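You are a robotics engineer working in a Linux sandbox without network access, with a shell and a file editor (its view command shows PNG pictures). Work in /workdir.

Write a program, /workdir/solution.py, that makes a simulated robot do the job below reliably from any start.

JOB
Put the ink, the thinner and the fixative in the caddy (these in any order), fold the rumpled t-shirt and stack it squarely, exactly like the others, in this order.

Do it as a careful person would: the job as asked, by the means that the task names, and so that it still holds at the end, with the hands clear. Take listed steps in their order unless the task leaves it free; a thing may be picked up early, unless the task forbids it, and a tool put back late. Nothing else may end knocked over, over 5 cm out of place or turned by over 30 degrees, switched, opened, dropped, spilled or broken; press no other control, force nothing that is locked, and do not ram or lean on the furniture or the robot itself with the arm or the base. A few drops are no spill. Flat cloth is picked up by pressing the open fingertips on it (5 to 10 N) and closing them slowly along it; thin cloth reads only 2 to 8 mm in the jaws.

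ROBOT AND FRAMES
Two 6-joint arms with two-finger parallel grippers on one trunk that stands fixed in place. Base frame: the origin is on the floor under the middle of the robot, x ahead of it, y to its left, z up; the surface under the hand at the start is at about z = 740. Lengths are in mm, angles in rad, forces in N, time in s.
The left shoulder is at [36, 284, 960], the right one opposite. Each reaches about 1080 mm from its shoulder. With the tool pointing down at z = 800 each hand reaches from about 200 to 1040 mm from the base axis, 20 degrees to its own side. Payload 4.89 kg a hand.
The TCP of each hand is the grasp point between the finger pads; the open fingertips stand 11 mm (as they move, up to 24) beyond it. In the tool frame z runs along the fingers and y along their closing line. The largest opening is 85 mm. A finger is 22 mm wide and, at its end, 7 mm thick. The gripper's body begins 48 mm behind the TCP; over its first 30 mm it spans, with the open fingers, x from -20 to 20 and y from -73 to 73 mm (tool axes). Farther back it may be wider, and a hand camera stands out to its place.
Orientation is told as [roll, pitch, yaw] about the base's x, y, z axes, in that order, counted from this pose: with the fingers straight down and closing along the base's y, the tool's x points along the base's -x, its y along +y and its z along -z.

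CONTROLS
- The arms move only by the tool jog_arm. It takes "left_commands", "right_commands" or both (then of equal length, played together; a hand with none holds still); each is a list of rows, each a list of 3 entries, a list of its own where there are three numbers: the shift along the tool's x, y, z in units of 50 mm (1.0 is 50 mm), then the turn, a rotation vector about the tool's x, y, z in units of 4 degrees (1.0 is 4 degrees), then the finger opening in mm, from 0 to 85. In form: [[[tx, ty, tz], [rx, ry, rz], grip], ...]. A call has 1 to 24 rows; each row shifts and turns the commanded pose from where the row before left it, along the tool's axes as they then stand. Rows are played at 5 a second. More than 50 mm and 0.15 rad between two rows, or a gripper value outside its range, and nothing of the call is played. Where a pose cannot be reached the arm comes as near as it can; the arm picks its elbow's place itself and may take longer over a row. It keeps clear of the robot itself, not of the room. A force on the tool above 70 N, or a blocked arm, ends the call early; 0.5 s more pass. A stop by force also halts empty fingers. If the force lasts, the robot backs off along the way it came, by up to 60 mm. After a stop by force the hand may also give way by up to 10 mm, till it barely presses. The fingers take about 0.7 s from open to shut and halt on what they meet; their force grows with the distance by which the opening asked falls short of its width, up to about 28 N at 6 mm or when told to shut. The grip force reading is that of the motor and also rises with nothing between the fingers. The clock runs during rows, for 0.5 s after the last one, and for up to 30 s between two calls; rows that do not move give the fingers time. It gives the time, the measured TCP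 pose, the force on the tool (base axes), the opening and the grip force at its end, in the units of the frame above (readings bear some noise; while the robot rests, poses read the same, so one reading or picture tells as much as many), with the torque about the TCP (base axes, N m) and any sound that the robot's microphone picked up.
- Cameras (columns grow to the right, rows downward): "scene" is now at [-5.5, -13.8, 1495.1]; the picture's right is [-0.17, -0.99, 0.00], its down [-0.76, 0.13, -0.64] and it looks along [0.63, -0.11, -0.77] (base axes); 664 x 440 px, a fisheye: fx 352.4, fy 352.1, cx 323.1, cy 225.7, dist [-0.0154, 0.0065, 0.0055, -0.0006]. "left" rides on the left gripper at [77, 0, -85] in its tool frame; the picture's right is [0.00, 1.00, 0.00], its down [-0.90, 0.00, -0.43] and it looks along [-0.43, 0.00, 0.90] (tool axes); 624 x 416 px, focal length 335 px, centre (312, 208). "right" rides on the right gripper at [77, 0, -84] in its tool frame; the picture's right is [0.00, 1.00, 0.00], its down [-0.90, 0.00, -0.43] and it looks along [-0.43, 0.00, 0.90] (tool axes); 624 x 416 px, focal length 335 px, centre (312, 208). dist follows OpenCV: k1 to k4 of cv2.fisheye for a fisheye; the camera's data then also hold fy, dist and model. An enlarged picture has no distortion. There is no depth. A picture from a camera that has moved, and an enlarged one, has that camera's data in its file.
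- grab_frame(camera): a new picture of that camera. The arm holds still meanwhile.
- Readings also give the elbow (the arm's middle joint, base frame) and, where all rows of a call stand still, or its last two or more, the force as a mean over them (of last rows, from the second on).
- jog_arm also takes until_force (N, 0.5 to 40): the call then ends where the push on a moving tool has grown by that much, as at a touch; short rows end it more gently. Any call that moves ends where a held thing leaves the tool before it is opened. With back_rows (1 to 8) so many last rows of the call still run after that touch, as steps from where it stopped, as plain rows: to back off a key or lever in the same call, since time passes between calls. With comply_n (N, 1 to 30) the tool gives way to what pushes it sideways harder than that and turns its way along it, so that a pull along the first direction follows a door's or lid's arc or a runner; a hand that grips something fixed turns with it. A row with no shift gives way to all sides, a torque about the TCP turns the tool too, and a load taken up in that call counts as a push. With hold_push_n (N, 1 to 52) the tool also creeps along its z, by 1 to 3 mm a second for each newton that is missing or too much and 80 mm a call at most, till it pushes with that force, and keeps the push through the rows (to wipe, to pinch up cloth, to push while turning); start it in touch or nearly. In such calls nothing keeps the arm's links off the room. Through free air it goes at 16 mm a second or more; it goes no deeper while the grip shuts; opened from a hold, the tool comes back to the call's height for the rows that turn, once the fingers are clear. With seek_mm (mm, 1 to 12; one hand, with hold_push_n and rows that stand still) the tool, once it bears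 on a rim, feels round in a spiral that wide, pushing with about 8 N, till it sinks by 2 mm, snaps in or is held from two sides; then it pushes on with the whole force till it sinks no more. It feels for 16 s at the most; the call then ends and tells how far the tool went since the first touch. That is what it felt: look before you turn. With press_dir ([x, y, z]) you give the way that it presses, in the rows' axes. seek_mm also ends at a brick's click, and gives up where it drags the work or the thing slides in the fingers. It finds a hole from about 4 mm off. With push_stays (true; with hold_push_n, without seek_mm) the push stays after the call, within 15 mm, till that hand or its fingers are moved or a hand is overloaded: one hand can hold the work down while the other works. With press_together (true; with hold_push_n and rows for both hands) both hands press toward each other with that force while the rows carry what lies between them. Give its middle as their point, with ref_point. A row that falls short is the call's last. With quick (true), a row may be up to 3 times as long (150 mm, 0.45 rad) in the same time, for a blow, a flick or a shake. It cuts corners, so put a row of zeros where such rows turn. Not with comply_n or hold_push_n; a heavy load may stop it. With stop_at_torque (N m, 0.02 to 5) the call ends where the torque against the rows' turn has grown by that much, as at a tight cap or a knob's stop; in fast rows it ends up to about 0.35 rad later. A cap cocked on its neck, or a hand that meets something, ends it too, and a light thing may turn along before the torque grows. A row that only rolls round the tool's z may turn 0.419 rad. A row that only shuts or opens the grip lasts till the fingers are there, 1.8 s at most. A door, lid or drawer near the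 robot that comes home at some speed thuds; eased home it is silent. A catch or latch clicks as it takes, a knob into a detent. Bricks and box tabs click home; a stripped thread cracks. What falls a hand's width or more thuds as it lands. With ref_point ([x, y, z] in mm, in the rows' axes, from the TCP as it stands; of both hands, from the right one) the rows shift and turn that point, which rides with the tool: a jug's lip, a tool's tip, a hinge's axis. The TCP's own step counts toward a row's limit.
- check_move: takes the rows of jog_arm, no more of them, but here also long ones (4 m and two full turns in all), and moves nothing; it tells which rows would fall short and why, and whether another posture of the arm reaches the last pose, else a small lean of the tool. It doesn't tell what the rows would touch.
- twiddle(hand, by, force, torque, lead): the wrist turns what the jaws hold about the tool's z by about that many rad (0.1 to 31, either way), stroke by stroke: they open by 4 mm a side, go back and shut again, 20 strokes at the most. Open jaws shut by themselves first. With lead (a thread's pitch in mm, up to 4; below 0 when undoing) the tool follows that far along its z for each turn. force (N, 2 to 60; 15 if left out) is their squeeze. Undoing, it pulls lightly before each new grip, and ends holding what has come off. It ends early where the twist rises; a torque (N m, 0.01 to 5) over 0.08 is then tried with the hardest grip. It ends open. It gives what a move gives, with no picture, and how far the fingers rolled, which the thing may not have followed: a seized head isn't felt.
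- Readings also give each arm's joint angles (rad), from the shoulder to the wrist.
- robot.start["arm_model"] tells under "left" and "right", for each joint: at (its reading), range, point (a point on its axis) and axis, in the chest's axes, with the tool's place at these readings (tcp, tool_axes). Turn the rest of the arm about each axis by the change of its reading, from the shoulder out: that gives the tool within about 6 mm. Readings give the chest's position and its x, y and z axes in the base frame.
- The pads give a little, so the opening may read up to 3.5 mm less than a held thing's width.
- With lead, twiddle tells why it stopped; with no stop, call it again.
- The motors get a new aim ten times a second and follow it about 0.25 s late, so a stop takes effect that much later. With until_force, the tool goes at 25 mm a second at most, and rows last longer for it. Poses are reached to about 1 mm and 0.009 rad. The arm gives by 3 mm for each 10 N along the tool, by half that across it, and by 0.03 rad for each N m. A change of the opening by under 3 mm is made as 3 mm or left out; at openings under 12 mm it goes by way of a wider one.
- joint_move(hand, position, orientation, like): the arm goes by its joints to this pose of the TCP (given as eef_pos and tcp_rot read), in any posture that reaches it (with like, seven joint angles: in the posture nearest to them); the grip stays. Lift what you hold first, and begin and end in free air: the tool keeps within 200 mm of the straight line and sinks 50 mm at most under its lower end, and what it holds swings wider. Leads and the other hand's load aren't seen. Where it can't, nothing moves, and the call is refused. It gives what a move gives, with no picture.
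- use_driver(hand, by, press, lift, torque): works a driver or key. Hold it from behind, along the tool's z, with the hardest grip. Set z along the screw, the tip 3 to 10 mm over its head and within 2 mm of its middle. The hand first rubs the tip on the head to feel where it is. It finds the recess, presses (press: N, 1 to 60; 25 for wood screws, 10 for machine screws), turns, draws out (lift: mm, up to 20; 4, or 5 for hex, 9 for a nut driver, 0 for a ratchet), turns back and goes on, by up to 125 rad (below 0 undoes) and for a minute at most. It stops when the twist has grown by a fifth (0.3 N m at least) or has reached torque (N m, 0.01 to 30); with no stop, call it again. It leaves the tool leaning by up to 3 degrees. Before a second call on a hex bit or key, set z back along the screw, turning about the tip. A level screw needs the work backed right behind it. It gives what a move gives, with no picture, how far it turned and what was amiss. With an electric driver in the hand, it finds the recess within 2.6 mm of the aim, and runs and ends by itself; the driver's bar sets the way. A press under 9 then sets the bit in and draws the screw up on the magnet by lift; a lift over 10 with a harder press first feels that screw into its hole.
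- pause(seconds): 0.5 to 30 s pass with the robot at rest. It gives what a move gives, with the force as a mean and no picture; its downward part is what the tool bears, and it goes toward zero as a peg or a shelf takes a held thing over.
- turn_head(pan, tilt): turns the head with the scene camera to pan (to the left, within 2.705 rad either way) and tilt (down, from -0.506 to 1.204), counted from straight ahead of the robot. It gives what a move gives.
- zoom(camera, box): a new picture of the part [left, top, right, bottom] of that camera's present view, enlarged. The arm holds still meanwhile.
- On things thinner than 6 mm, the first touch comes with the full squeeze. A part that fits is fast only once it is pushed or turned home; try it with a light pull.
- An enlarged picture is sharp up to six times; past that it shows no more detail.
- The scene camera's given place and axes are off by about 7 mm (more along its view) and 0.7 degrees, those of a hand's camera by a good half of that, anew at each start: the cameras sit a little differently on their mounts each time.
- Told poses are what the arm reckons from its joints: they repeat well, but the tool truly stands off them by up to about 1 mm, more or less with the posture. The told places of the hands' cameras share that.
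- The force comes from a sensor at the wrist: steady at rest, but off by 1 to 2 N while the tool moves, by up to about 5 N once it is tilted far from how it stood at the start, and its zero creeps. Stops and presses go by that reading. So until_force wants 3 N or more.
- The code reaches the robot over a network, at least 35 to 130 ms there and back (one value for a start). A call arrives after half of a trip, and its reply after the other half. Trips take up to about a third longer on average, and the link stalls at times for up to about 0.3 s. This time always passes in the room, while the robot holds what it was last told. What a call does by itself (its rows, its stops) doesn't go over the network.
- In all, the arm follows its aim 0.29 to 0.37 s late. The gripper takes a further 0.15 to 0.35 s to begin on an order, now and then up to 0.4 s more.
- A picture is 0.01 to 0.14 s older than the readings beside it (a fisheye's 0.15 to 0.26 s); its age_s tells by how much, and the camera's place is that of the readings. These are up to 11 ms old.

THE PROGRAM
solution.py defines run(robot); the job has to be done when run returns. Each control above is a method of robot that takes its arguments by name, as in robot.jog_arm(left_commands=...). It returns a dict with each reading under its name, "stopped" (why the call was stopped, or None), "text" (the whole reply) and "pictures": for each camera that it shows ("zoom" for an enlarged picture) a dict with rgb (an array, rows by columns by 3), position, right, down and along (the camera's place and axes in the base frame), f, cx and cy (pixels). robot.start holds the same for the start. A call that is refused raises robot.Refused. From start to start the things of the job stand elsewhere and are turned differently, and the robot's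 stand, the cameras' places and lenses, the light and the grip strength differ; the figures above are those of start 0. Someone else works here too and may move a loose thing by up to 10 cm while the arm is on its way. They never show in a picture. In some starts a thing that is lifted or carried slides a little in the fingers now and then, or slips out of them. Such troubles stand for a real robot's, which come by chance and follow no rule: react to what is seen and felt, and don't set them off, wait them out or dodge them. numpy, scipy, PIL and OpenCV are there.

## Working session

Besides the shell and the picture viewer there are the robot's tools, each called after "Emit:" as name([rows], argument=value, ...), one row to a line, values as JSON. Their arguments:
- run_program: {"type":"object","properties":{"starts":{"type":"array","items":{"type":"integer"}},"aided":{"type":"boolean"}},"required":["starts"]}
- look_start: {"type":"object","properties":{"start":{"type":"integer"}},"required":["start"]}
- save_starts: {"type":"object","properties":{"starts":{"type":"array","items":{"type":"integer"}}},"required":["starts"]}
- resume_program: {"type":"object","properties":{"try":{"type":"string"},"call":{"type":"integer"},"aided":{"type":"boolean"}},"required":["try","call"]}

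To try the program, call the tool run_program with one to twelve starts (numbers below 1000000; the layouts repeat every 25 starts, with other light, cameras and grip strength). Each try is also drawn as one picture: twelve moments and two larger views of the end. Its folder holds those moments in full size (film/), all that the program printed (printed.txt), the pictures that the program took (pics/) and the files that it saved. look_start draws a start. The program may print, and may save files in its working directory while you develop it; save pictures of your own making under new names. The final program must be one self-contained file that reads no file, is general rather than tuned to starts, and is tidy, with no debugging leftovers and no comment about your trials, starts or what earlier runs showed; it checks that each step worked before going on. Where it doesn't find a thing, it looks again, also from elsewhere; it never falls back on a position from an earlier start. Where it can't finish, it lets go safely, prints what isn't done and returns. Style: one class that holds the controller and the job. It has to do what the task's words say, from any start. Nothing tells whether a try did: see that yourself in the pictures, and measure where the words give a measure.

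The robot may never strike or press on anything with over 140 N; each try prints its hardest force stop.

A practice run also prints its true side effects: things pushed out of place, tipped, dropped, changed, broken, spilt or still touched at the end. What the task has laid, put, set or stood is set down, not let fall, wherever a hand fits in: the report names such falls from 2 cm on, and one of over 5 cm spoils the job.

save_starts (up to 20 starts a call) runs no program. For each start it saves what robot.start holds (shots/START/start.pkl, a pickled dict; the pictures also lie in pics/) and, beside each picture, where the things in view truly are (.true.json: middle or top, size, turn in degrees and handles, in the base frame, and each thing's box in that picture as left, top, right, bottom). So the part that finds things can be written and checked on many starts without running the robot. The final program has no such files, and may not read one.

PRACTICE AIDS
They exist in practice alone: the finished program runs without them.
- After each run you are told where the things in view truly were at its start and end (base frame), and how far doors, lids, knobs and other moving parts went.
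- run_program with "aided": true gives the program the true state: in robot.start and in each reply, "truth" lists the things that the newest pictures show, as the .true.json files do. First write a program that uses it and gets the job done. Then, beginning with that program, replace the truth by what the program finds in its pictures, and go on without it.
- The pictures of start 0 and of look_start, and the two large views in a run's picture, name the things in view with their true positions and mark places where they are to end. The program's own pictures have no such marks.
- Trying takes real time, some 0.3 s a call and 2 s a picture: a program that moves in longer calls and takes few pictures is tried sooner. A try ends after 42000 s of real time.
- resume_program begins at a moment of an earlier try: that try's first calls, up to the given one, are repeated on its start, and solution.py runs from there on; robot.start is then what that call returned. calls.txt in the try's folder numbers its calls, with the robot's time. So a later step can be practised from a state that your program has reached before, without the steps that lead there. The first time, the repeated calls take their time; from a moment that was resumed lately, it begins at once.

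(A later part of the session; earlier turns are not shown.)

View /workdir/view/a.png

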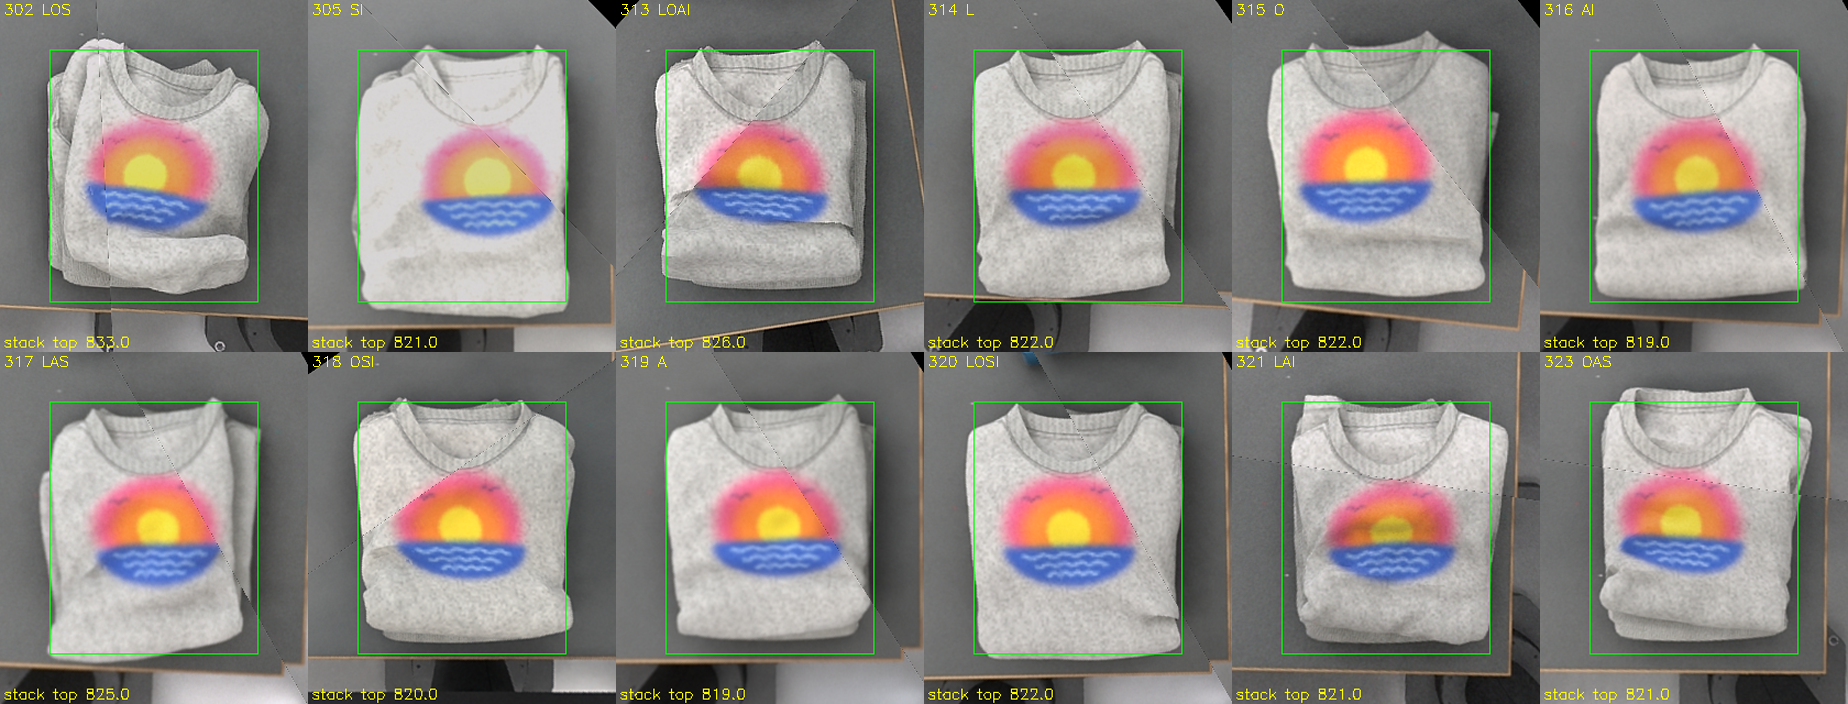

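View /workdir/view/b.png

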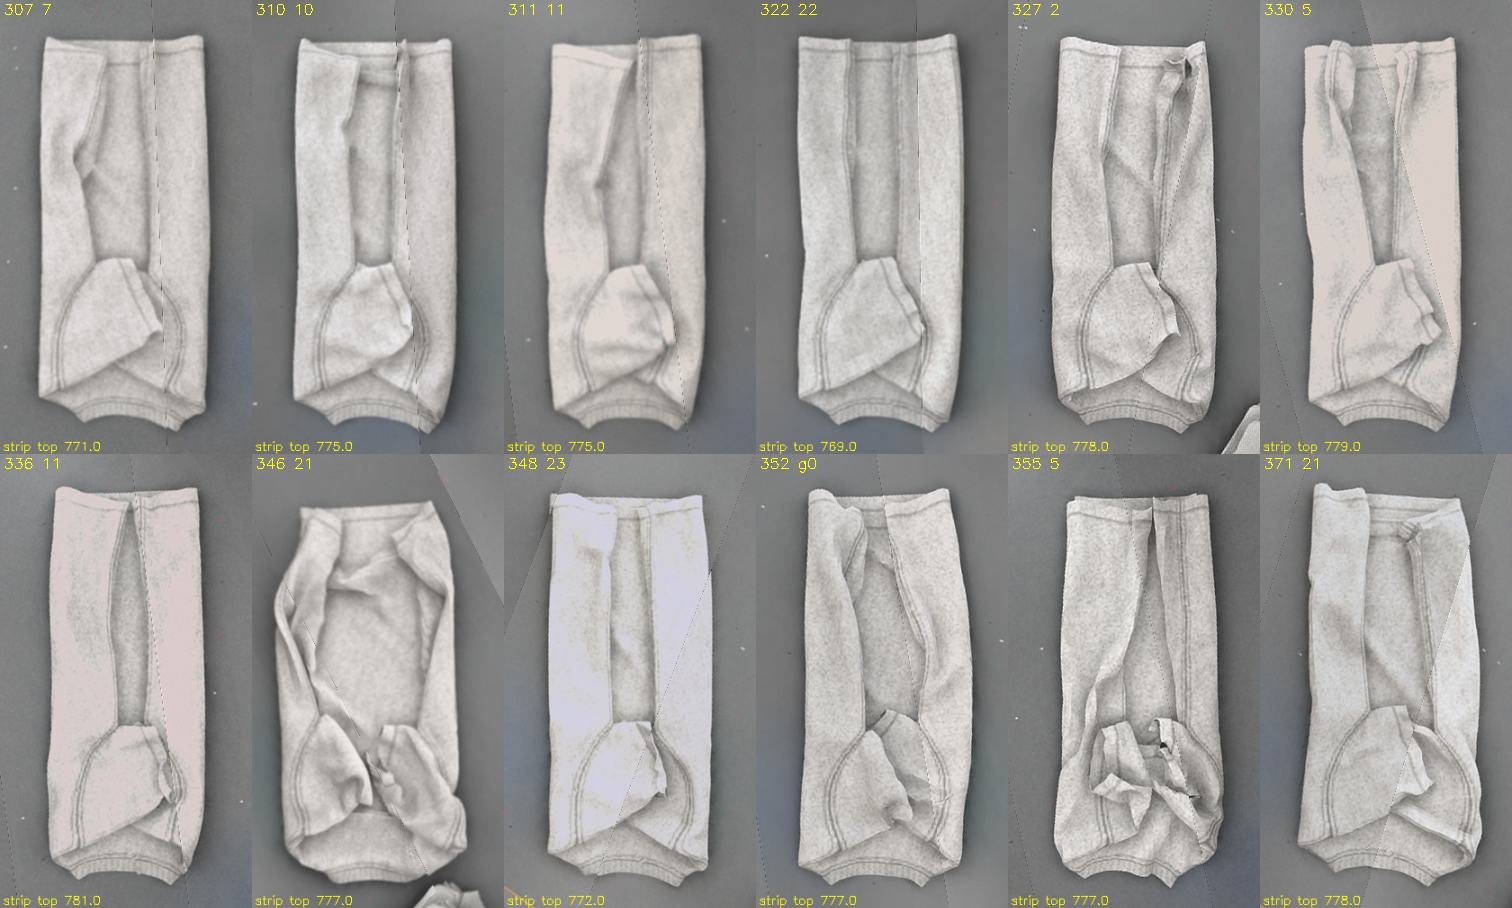

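View /workdir/view/c.png

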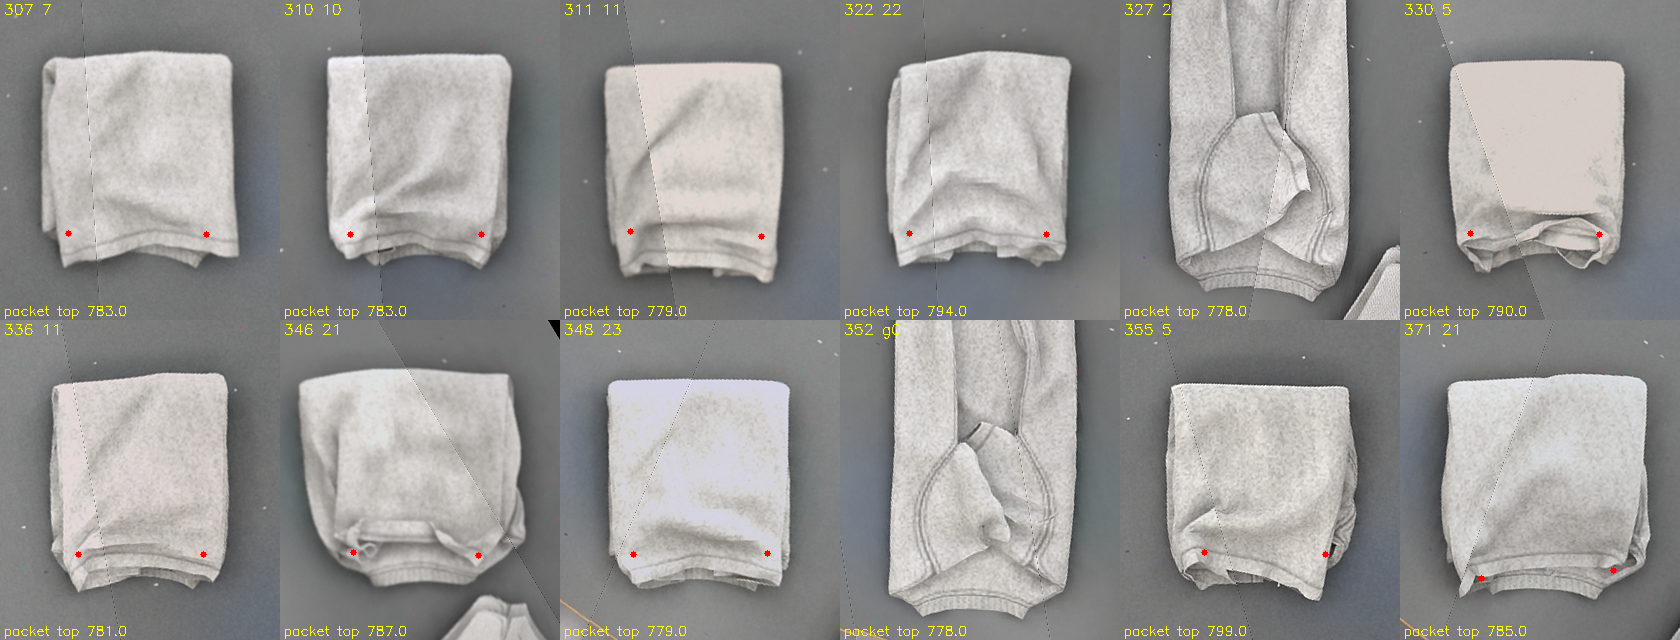

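```bash
cd /workdir && ls tools; cat tools/simall.sh; sed -n 1,200p tools/sim.py; cat tools/mapsall.sh
```

```text
build.sh
cam.py
collar.py
dev.py
ends.py
ends2.py
fake.py
fault.py
feas.py
final.py
folds.py
fs.py
heights.py
hems.py
landing.py
lay.py
looks.py
maps.py
mapsall.sh
mont.py
nolog.py
probe.py
relief.py
sheet.py
show.py
side.py
sig.py
sim.py
simall.sh
simdev.py
stages.py
story.py
sun.py
tops.py
trail.py
vt.py
export OMP_NUM_THREADS=1 OPENBLAS_NUM_THREADS=1; cd /workdir
python3 tools/sim.py $(seq 0 12) > /tmp/simA.txt 2>&1 & python3 tools/sim.py $(seq 13 24) > /tmp/simB.txt 2>&1; wait; cat /tmp/simA.txt /tmp/simB.txt | sed 's/array//g' | cut -c1-260
"""fake robot: python3 tools/sim.py [-v] STARTS   (toy renderer and toy cloth; checks rows, reach, gaps, code paths)"""
import os,sys
exec(open('/workdir/tools/vt.py').read()); os.chdir('/tmp')
G={}; exec(open('/workdir/exp/base.py').read(),G); ik,rpy,links,gap=G['ik'],G['rpy'],G['links'],G['gap']
V='-v' in sys.argv
HEAP=np.array([(78,-100),(122,-23),(95,40),(40,85),(-30,80),(-100,82),(-85,35),(-110,-10),(-60,-70),(10,-75)],float)
SLV=np.array([(15,222),(-50,195),(-45,160),(-290,152),(-290,-152),(-65,-160),(-45,-225),(15,-215)],float)
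FLAT=np.vstack([SHIRT,(SHIRT*[1,-1])[::-1]])
def put(frame,P): return np.array([place(frame,a,b) for a,b in P])
def clip(P,a,b,keep):
    n=left_of(unit(b-a)); n=n*np.sign((keep-a)@n); out=[]
    for p,q in zip(P,np.roll(P,-1,0)):
        u,v=(p-a)@n,(q-a)@n
        if u>=0: out.append(p)
        if u*v<0: out.append(p+(q-p)*u/(u-v))
    return np.array(out)
class F:
    class Refused(Exception): pass
    def __init__(s,i):
        s.start=load(i); s.r={k:v for k,v in s.start.items() if k!='pictures'}; T=truth(i); s.n=0; s.head=(0,.9); s.pics=0; s.active=0
        p=T.get('folded white t-shirt') or dict(centre={6:[345,-70],14:[400,-170],16:[410,-240],22:[370,-60]}.get(i%25,[392,-210]),yaw=-90)
        if i%25==12: p=dict(centre=[370,-160],yaw=-90)
        s.pile=(np.array(p['centre'][:2],float),way(p['yaw']+90)); s.cad=(np.array(T['caddy']['centre'][:2]),way(T['caddy']['yaw']))
        ax=way(-45. if i%25 in(2,21,23) else 0.); s.tab=(s.pile[0]-145*ax-150*left_of(ax),ax); s.bot={n:np.array(T[n]['centre'][:2]) for n in BOTTLE_HUES}
        o=T['painted t-shirt']; c=np.array(o['centre'][:2]); s.cloth=put((c,unit(np.array(o['neck'][:2])-c)),HEAP); s.st='heap'; s.held={}; s.top=0; s.worst=999; s.lean=0; s.room=999
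    def tip(s,h): return np.array(s.r[h+'_eef_pos'])+24*rpy(s.r[h+'_tcp_rot'])[:,2]
    def turn_head(s,pan,tilt): s.head=(pan,tilt); return dict(s.r,stopped=None)
    def grab_frame(s,camera):
        s.pics+=1
        if camera=='scene':
            p,t=s.head; al=np.array([np.cos(p)*np.cos(t),np.sin(p)*np.cos(t),-np.sin(t)]); ri=np.array([np.sin(p),-np.cos(p),0]); P=dict(position=np.array([-5,-14,1495.]),right=ri,along=al,down=np.cross(al,ri),f=300,cx=332,cy=220); im=np.full((440,664,3),170,np.uint8)
        else:
            Rm=rpy(s.r[camera+'_tcp_rot']); P=dict(position=np.array(s.r[camera+'_eef_pos'])+Rm@[77,0,-85],right=Rm@[0,1,0],down=Rm@[-.902,0,-.432],along=Rm@[-.432,0,.902],f=335,cx=312,cy=208); im=np.full((416,624,3),170,np.uint8)
        def draw(pts,zs,col):
            Q=np.array([[*q,z] for z in zs for q in pts]); c,r,d=Job.project(P,Q)
            if d.min()<20: return
            uv=np.int32(np.stack([c,r],1)*8); cv2.fillPoly(im,[cv2.convexHull(uv) if len(zs)>1 else uv],col,cv2.LINE_AA,3)
        rect=lambda f,a0,a1,b0,b1:put(f,[(a0,b0),(a1,b0),(a1,b1),(a0,b1)])
        for a in range(-200,800,100):
            for b in range(-200,1600,100): draw(rect(s.tab,a-3,a+(103 if a<700 else 100),b-3,b+103),[740],(110,110,110) if a>=0 and b>=0 else (90,90,90))
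        for b in range(0,1400,100): draw(rect(s.tab,-3,3,b,b+100),[740],(170,120,70))
        for a in range(0,800,100): draw(rect(s.tab,a,a+100,-3,3),[740],(170,120,70))
        if s.cloth is not None: draw(s.cloth,[746],(210,210,210))
        draw(rect(s.pile,-107,107,-91,91),[760,778],(215,215,215)); t=np.arange(0,181,15.)
        draw(put(s.pile,way(t-90)*56-[11,0]),[778],(240,110,130)); draw(put(s.pile,way(t+90)*52-[11,0]),[778],(60,110,220))
        draw(rect(s.cad,-80,80,-37,37),[740,775],(20,80,120))
        for n,col in zip(BOTTLE_HUES,((200,25,85),(200,165,20),(20,65,190))):
            if n not in s.held.values(): draw(s.bot[n]+15*way(np.arange(0,360,20.)),[765,795],col); draw(s.bot[n]+9*way(np.arange(0,360,20.)),[795,814],(30,30,30))
        return {'pictures':{camera:dict(P,rgb=im)}}
    def jog_arm(s,**k):
        r=s.r=dict(s.r,stopped=None); s.n+=1; H=[h for h in SIDE if h+'_commands' in k]; n=len(k[H[0]+'_commands']); assert 0<n<=24 and all(len(k[h+'_commands'])==n for h in H); bad=set(); t0=r['clock']
        slide='hold_push_n' in k and np.any(k[H[0]+'_commands'][0][0]); T0=s.tip(H[0])
        if 'until_force' in k and len(H)==2:
            k=dict(k,**{h+'_commands':[[np.array(t)/8,np.array(w)/8,g] for t,w,g in k[h+'_commands'] for _ in range(8)] for h in H}); n*=8
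        for i in range(n):
            for h in H:
                t,w,g=k[h+'_commands'][i]; assert np.linalg.norm(t)<=1 and np.linalg.norm(w)*np.radians(4)<=.15 and 0<=g<=85,(t,w,g)
                Rm=rpy(r[h+'_tcp_rot']); p=np.array(r[h+'_eef_pos'])+Rm@np.array(t)*50; Rm=Rm@Rotation.from_rotvec(np.array(w)*np.radians(4)).as_matrix(); q,sp=ik(h,p,Rm)
                jump=abs(q[6]-r[h+'_joint angles'][6])
                if (sp<3 or abs(q[6])>3.03 or jump>1 or q[3]>2.85 or not .25<q[5]<2.9) and h not in bad: bad.add(h); print('   !! call',s.n,h,'reach',p,round(sp),q,s.st)
                r[h+'_eef_pos']=p.round(1).tolist(); r[h+'_tcp_rot']=Rotation.from_matrix(Rm@DOWN).as_euler('xyz').round(3).tolist(); r[h+'_joint angles']=q.tolist()
                tp=s.tip(h)
                if tp[2]<760: s.lean=max(s.lean,np.degrees(np.arccos(min(1,-Rm[2,2]))))
                if g==0 and h not in s.held and r[h+'_gripper_width']>0:
                    b=[m for m in s.bot if length(s.bot[m]-tp[:2])<9 and tp[2]<790]
                    if b: s.held[h]=b[0]
                    elif tp[2]<765 and cv2.pointPolygonTest(np.float32(s.cloth),tuple(tp[:2]),True)>3: s.held[h]='cloth'; s.__dict__.setdefault('p0',{})[h]=tp[:2]; s.top=0
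                r[h+'_gripper_width']=g if g or h not in s.held else 3. if s.held[h]=='cloth' else 29.6
                if h in s.held: s.top=max(s.top,tp[2])
            r['clock']=round(r['clock']+(.2 if 'until_force' not in k else max(.2,np.linalg.norm(t)*2)),1)
            rel={h:s.held.pop(h) for h in H if h in s.held and k[h+'_commands'][i][2]>0}
            if rel: s.release(rel)
            gg=gap(*[links(h,r[h+'_eef_pos'],rpy(r[h+'_tcp_rot'])) for h in SIDE])
            if gg<s.worst:
                import inspect; s.worst=gg; s.at=('/'.join(f.function for f in inspect.stack(0)[2:7][::-1]),i,n,[s.tip(h).round() for h in SIDE])
            if 'until_force' in k and len(s.held)==2 and length(s.tip('left')-s.tip('right'))>(440 if s.st=='heap' else 310): r['stopped']='touch'; break
        r['clock']=round(r['clock']+.6+(1 if not any(np.any(x[0]) for h in H for x in k[h+'_commands']) else 0),1)
        if slide: d=(s.tip(H[0])-T0)[:2]; s.cloth=s.cloth+d; s.collar=s.collar+d; s.lay2=(s.lay2[0]+d,s.lay2[1]); print('   slid',d.round(),[s.tip(h).round() for h in H])
        if 'cloth' in s.held.values(): s.active+=r['clock']-t0
        return r
    def release(s,rel):
        e={h:s.tip(h)[:2] for h in rel}
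        for h,m in rel.items():
            if m!='cloth': s.bot[m]=e[h]; return
        if V: print('   release',s.st,e,round(s.top),s.r['clock'])
        if len(e)==1 and s.st in('flat','folding'):
            h=next(iter(e)); m=(e[h]+s.p0[h])/2; ax=s.lay2[1]; s.ones=getattr(s,'ones',0)+1; a,b=local(s.lay2,m); sg=np.sign(b)
            P=np.vstack([np.linspace(p,q,12)[:-1] for p,q in zip(s.cloth,np.roll(s.cloth,-1,0))]) if len(s.cloth)<200 else s.cloth
            A,B=local(s.lay2,P); lim=abs(b)-7+1.2*np.maximum(np.abs(A-a)-90,0) if a>-150 else abs(b)-5+0*A; s.cloth=place(s.lay2,A[:,None],(sg*np.minimum(sg*B,lim))[:,None]); s.st='folding'; return
        if len(e)==1:
            h=next(iter(e)); i=np.argmin(length(s.cloth-s.p0[h])); s.cloth[i]+=e[h]-s.p0[h]; return
        f=((e['left']+e['right'])/2,-left_of(unit(e['left']-e['right'])))
        if s.st=='heap': s.st,s.cloth='sleeves',put(f,SLV); s.lay1=f
        elif s.st=='sleeves': s.st,s.cloth='flat',put(f,FLAT*[440/445,1]-[410,0]); s.collar=place(f,-398); s.lay2=f
        elif s.top>950: s.st,s.cloth='done',None; s.end=np.array(local(s.pile,f[0])),wrap(bearing(f[1])-bearing(s.pile[1]))
        else: s.cloth=clip(s.cloth,*[(e[h]+s.p0[h])/2+10*unit(e[h]-s.p0[h]) for h in SIDE],s.collar); s.st='folding'
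class J(Job):
    def pull_taut(s,stage):
        if V:
            goal=s.abreast(np.array(stage[:2]),stage[2],stage[3],540); B=[s.body(h,s.fit(h,np.append(goal[h],s.where(h)[3:]))) for h in SIDE]
            print('   taut',np.round(stage),[s.where(h).round() for h in SIDE],s.gap(*B),[s.wall_room(b) for b in B])
        return super().pull_taut(stage)
    def collar_lane(s,frame):
        return local(frame,place(s.robot.lay2,-416))[1]
    def collar_offset(s,a,b):
        r=super().collar_offset(a,b); s.looks=getattr(s,'looks',0)+1
        if s.looks==1:
            P=np.array([[*place(s.pile[0],u,v),805] for u in range(-35,75,5) for v in range(-55,56,5) if np.hypot(u-17,v)<56]); c,w,_=s.project(b,P); hid=np.zeros(len(P),bool)
            for h in SIDE:
                B=s.body(h,s.where(h))[:-10]
                for cc,rr,d,rad in zip(*s.project(b,B[:,:3]),B[:,3]):
                    if d>100: hid|=np.hypot(c-cc,w-rr)<b['f']*rad/d
            print('   visible %.2f'%(1-hid.mean()),'pile',s.pile[0][0].round(),'offset',np.round(r), 'lean',s.where('left')[3:6].round(),s.where('right')[3:6].round())
            if 'PEEP' in os.environ:
                ax=s.pile[0][1]
                for back in (0,12,24,32):
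                    row=[]
                    for out in (0,10,20,30):
                        Q={h:s.fit(h,s.where(h)+s.pose((0,0),0,0,0,back*ax-SIDE[h]*out*left_of(ax))) for h in SIDE}; hid=np.zeros(len(P),bool)
                        for h in SIDE:
                            B=s.body(h,Q[h])[:-10]
                            for cc,rr,d,rad in zip(*s.project(b,B[:,:3]),B[:,3]):
                                if d>100: hid|=np.hypot(c-cc,w-rr)<b['f']*rad/d
                        row.append('%.2f(%d,%d)'%(1-hid.mean(),s.clearance(Q),min(s.headroom(s.body(h,Q[h])) for h in SIDE)))
                    print('      back',back,*row)
        return [(-20,32),(15,-15),(0,0)][min(s.looks-1,2)]
    def demand(s,e,l,c):
        if V: print('   demand',c,np.abs(e).max())
        return super().demand(e,l,c)
    def survey(s,*a,**k):
        r=super().survey(*a,**k)
        if V: print('   survey',a,[p['position'] for p in r])
        return r
    def best_tracks(s,options,*A):
        try: t=super().best_tracks(options,*A)
        except RuntimeError:
            for o in options[:1+2*V]:
                B={h:[s.body(h,s.fit(h,p)) for p in o[h]] for h in o}; print('    gaps',[round(s.gap(a,b)) for a,b in zip(*B.values())] if len(o)==2 else '',[[round(s.headroom(b)) for b in B[h]] for h in o])
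            if V: print(np.hstack([[s.fit(h,p)[:6] for p in options[0][h]] for h in o]).round())
            raise
        pass; B={h:[s.body(h,s.fit(h,p)) for p in t[h]] for h in t}
        room=min([s.headroom(b) for h in t for b in B[h]]+([s.gap(a,b) for a,b in zip(*B.values())] if len(t)==2 else [])); un=[round(max(abs(s.fit(h,p)[5]-p[5]) for p in t[h])) for h in t]
        if V or room<15 or max(un)>20: print('   plan',s.robot.st,'room',round(room),'unwound',un,{h:t[h][0].round() for h in t} if V else '')
        return t
    def recover(s,e):
        import traceback; print('   ',e,[f.name for f in traceback.extract_tb(e.__traceback__)],s.robot.st); s.fails=getattr(s,'fails',0)+1
        if s.fails>0: raise TimeoutError()
        super().recover(e)
for i in [int(a) for a in sys.argv[1:] if a!='-v']:
    f=F(i); t0=time.process_time(); J(f).run(); g=lambda n:getattr(f,n,None)
    print(i,f.st,'ones',g('ones'),'calls',f.n,'pics',f.pics,'clock',f.r['clock'],'held',round(f.active),'gap',round(f.worst),'lean',round(f.lean),'cpu',round(time.process_time()-t0),'lay1',g('lay1') and (f.lay1[0].round(),round(bearing(f.lay1[1]))),'lay2',g('lay2') and (f.lay2[0].round(),round(bearing(f.lay2[1]))),'bot',[np.round(local(f.cad,b)[0]).item() for b in f.bot.values()],g('end') and f.end[0],flush=True)
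    if f.worst<20: print('      worst',f.at)
export OMP_NUM_THREADS=1 OPENBLAS_NUM_THREADS=1; cd /workdir
python3 tools/maps.py A $(seq 0 12) > /tmp/mA.txt 2>&1 & python3 tools/maps.py B $(seq 13 24) > /tmp/mB.txt 2>&1; wait; cat /tmp/mA.txt /tmp/mB.txt
python3 -c "
exec(open('/workdir/tools/vt.py').read()); import pickle
sheet('m',sum([pickle.load(open(f'/tmp/maps{k}.pkl','rb')) for k in 'AB'],[]),5)"
```

```bash
cd /workdir && sed -n 186,213p runs/023_start327/log.txt | cut -c1-400; echo; sed -n 208,228p runs/023_start346/log.txt | cut -c1-400; ls runs/023_start327 | head -30
```

```text
164 t=316.7 r=1763 fold_sides/fold_side/turn_singly/turn_over/look_at_shirt/survey/travel n5  | l [ 793  -19 1081    7   -3 -110] F[ 0.5  0.6 -0.1] w60.8 g0 | r [ 430 -450 1081    0    0   60] F[ 0.6 -0.3  0.6] w49.6 g0   
165 t=316.7 fold_sides/fold_side/turn_singly/turn_over/look_at_shirt/survey/picture PIC 37 left 
   collar_lane 4.0
   demand the strip is not as wide as the pile 1 24
   demand the sides aren't folded straight 93 122.0
   collar_lane 0.0
   demand the collar is off the middle 0 22
   end_corners [[428.9  65. ] [422.5 -65. ]]
   room 44 {'left': (array([671., 161., 740.,   0.,   0.,  -9.,   0.]), array([642., 165., 740.,   0.,   0.,  -9.,   0.]))}
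166 t=324.1 r=1771 fold_hem/draw_closer/travel n13  | l [673 160 870   0   0  -9] F[0.3 0.  0.3] w35.6 g0 | r [ 430 -450 1080    0    0   60] F[ 0.3 -0.4  0.5] w49.6 g0   
167 t=325.6 r=1776 fold_hem/draw_closer n4  | l [672 160 741   0   0  -9] F[ 1.5 -0.1  2. ] w35.6 g0   
168 t=327.1 r=1790 fold_hem/draw_closer n4  | l [672 160 741   0   0  -9] F[-0.3  0.5  7.1] w36.0 g0   
169 t=328.5 r=1804 fold_hem/draw_closer n3  | l [643 165 741   0   0  -9] F[2.6 0.3 4.3] w35.6 g0   
170 t=329.8 r=1813 fold_hem/draw_closer/look_at_shirt/survey/travel n3  | l [642 165 868   0   0  -9] F[ 1.1 -0.3  0.4] w35.6 g0   
171 t=333.3 r=1815 fold_hem/draw_closer/look_at_shirt/survey/travel n13  | l [ 900  347 1081    5    0 -110] F[ 1.   0.2 -0.4] w60.8 g0 | r [ 430 -449 1080    0    0   60] F[ 0.7 -0.1  0.6] w49.6 g0   
172 t=333.3 fold_hem/draw_closer/look_at_shirt/survey/picture PIC 38 left {'own_corners': [[1046, 114, 753], [1016, 60, 774], [719, 184, 753], [722, 107, 762]], 'neck': [622, 167, 742], 'top_z': 778, 'lies_open': 0.51, 'centre': [823, 136, 748], 'size': None, 'yaw': None}
173 t=335.2 r=1817 fold_hem/draw_closer/look_at_shirt/survey/travel n5  | l [ 835  167 1082    0    0 -110] F[1.  0.6 0.2] w60.8 g0 | r [ 430 -450 1079    0    0   60] F[ 0.3 -0.4  0.4] w49.6 g0   
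174 t=335.2 fold_hem/draw_closer/look_at_shirt/survey/picture PIC 39 left 
175 t=337.4 r=1819 fold_hem/draw_closer/look_at_shirt/survey/travel n5  | l [ 768  -11 1081    3   -1 -110] F[1.2 0.8 0.8] w60.8 g0 | r [ 430 -450 1080    0    0   60] F[0.2 0.  0.2] w49.6 g0   
176 t=337.4 fold_hem/draw_closer/look_at_shirt/survey/picture PIC 40 left 
   demand the strip is not as wide as the pile 5 24
   demand the sides aren't folded straight 92 122.0
   collar_lane 0.0
   demand the collar is off the middle 0 22
   end_corners [[438.   62.8] [432.4 -63.3]]
   room -25 {'left': (array([1052.,  163.,  740.,   -3.,  -14.,  -42.,    0.]), array([ 664.,  225.,  776.,   33.,  -19., -158.,    0.])), 'right': (array([1027.,   40.,  740.,    3.,   14.,   38.,    0.]), array([647., 100., 776.,  36.,   8., 122.,   0.]))}
!!! SETBACK no room for the hands ['fold_and_stack', 'fold_hem', 'fold_hem', 'grasp', 'best_tracks']
   fold_place (([606., 168.]), ([ 1. , -0.2]))

   demand the collar is off the middle 0 22
   end_corners [[438.8  72.6] [435.3 -68.1]]
   room 30 {'left': (array([1026.,  113.,  740.,   -3.,  -22.,  -64.,    0.]), array([ 635.,  160.,  769.,   -2.,  -22., -131.,    0.])), 'right': (array([1005.,  -26.,  740.,    3.,   22.,   61.,    0.]), array([620.,  25., 769.,   2.,  22., 104.,   0.]))}
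176 t=327.5 r=1861 fold_hem/grasp/travel n15  | l [978 178 870  18 -25 -64] F[-0.1  0.5 -0.4] w36.5 g0 | r [955 -95 869  20  26  61] F[ 0.7  1.3 -1.7] w36.5 g0   
177 t=330.0 r=1875 fold_hem/grasp/pinch n4  | l [1027  114  758   19  -25  -63] F[ 0.   0.4 -0.1] w36.9 g0 | r [1005  -25  758   20   26   61] F[ 0.   0.9 -1.4] w36.5 g0   
178 t=331.9 r=1898 fold_hem/grasp/pinch n6  | l [1030  109  750   19  -26  -63] F[-1.3  2.2  5.2] w36.9 g1 | r [1009  -20  753   20   26   61] F[-1.3 -0.6  6.1] w36.9 g1   
179 t=334.2 r=1950 fold_hem/grasp/pinch n1  | l [1031  108  750   19  -26  -64] F[-1.1  2.   5. ] w1.1 g27 | r [1011  -18  749   20   26   61] F[-1.4 -0.6  5.6] w0.0 g21   
180 t=335.3 r=1966 fold_hem/grasp/pinch n1  | l [1031  108  757   21  -26  -63] F[ 0.4  0.6 -0.9] w1.1 g27 | r [1010  -18  756   22   27   61] F[ 0.4  1.2 -1.7] w0.0 g22   
   widths hem {'left': 1.1, 'right': 0.0}
181 t=336.8 r=1982 fold_hem/grasp/pinch n1  | r [1011  -17  756   22   27   61] F[ 1.   1.6 -1.5] w36.1 g0   
182 t=337.9 r=1993 fold_hem/grasp/pinch n2  | r [998 -22 757  20  26  61] F[ 0.   2.  -1.7] w36.1 g0   
183 t=339.8 r=2011 fold_hem/grasp/pinch n6  | r [1003  -17  750   20   26   61] F[-1.8 -1.   5.2] w36.5 g1   
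184 t=345.5 r=2088 fold_hem/grasp/pinch n1  | r [1004  -15  749   20   26   61] F[-2.5  1.2  8.1] w3.4 g7   
185 t=346.4 r=2101 fold_hem/grasp/pinch n1  | r [1004  -15  755   20   26   62] F[-0.2  0.9 -1.8] w2.7 g5   
   widths hem {'right': 2.7}
186 t=351.2 r=2162 fold_hem/carry n20  | l [ 635  161  770   -2  -22 -132] F[ 1.2  0.4 -0.7] w0.4 g27 | r [619  25 769   2  22 103] F[ 0.3 -0.2 -0.7] w2.7 g5   
!!! SETBACK the cloth slipped out ['fold_and_stack', 'fold_hem', 'fold_hem', 'carry']
187 t=352.7 r=2180 recover/let_go n1  | l [ 635  161  770   -2  -22 -132] F[ 0.7  0.3 -0.8] w44.5 g0 | r [619  25 769   2  22 103] F[ 0.2  0.2 -0.8] w43.7 g0   
188 t=354.0 r=2188 recover/let_go n3  | l [ 640  202  870   -2  -22 -132] F[-0.2  0.  -1.6] w44.5 g0 | r [615 -15 870   3  22 103] F[ 0.2 -0.3 -1.3] w43.7 g0   
   fold_place (([592., 112.]), ([ 1. , -0.2]))
189 t=358.9 r=2193 flatten/look_at_shirt/overview/travel n12  | l [ 431  560 1081    0    0  -60] F[ 0.6 -0.3 -1.2] w44.5 g0 | r [ 431 -450 1082    0    0   60] F[-0.9  0.9  0.2] w43.7 g0   
calls.txt
f165_strip.png
f176_packet.png
f176_slid.png
film
film.png
log.txt
pics
printed.txt
solution.py
```

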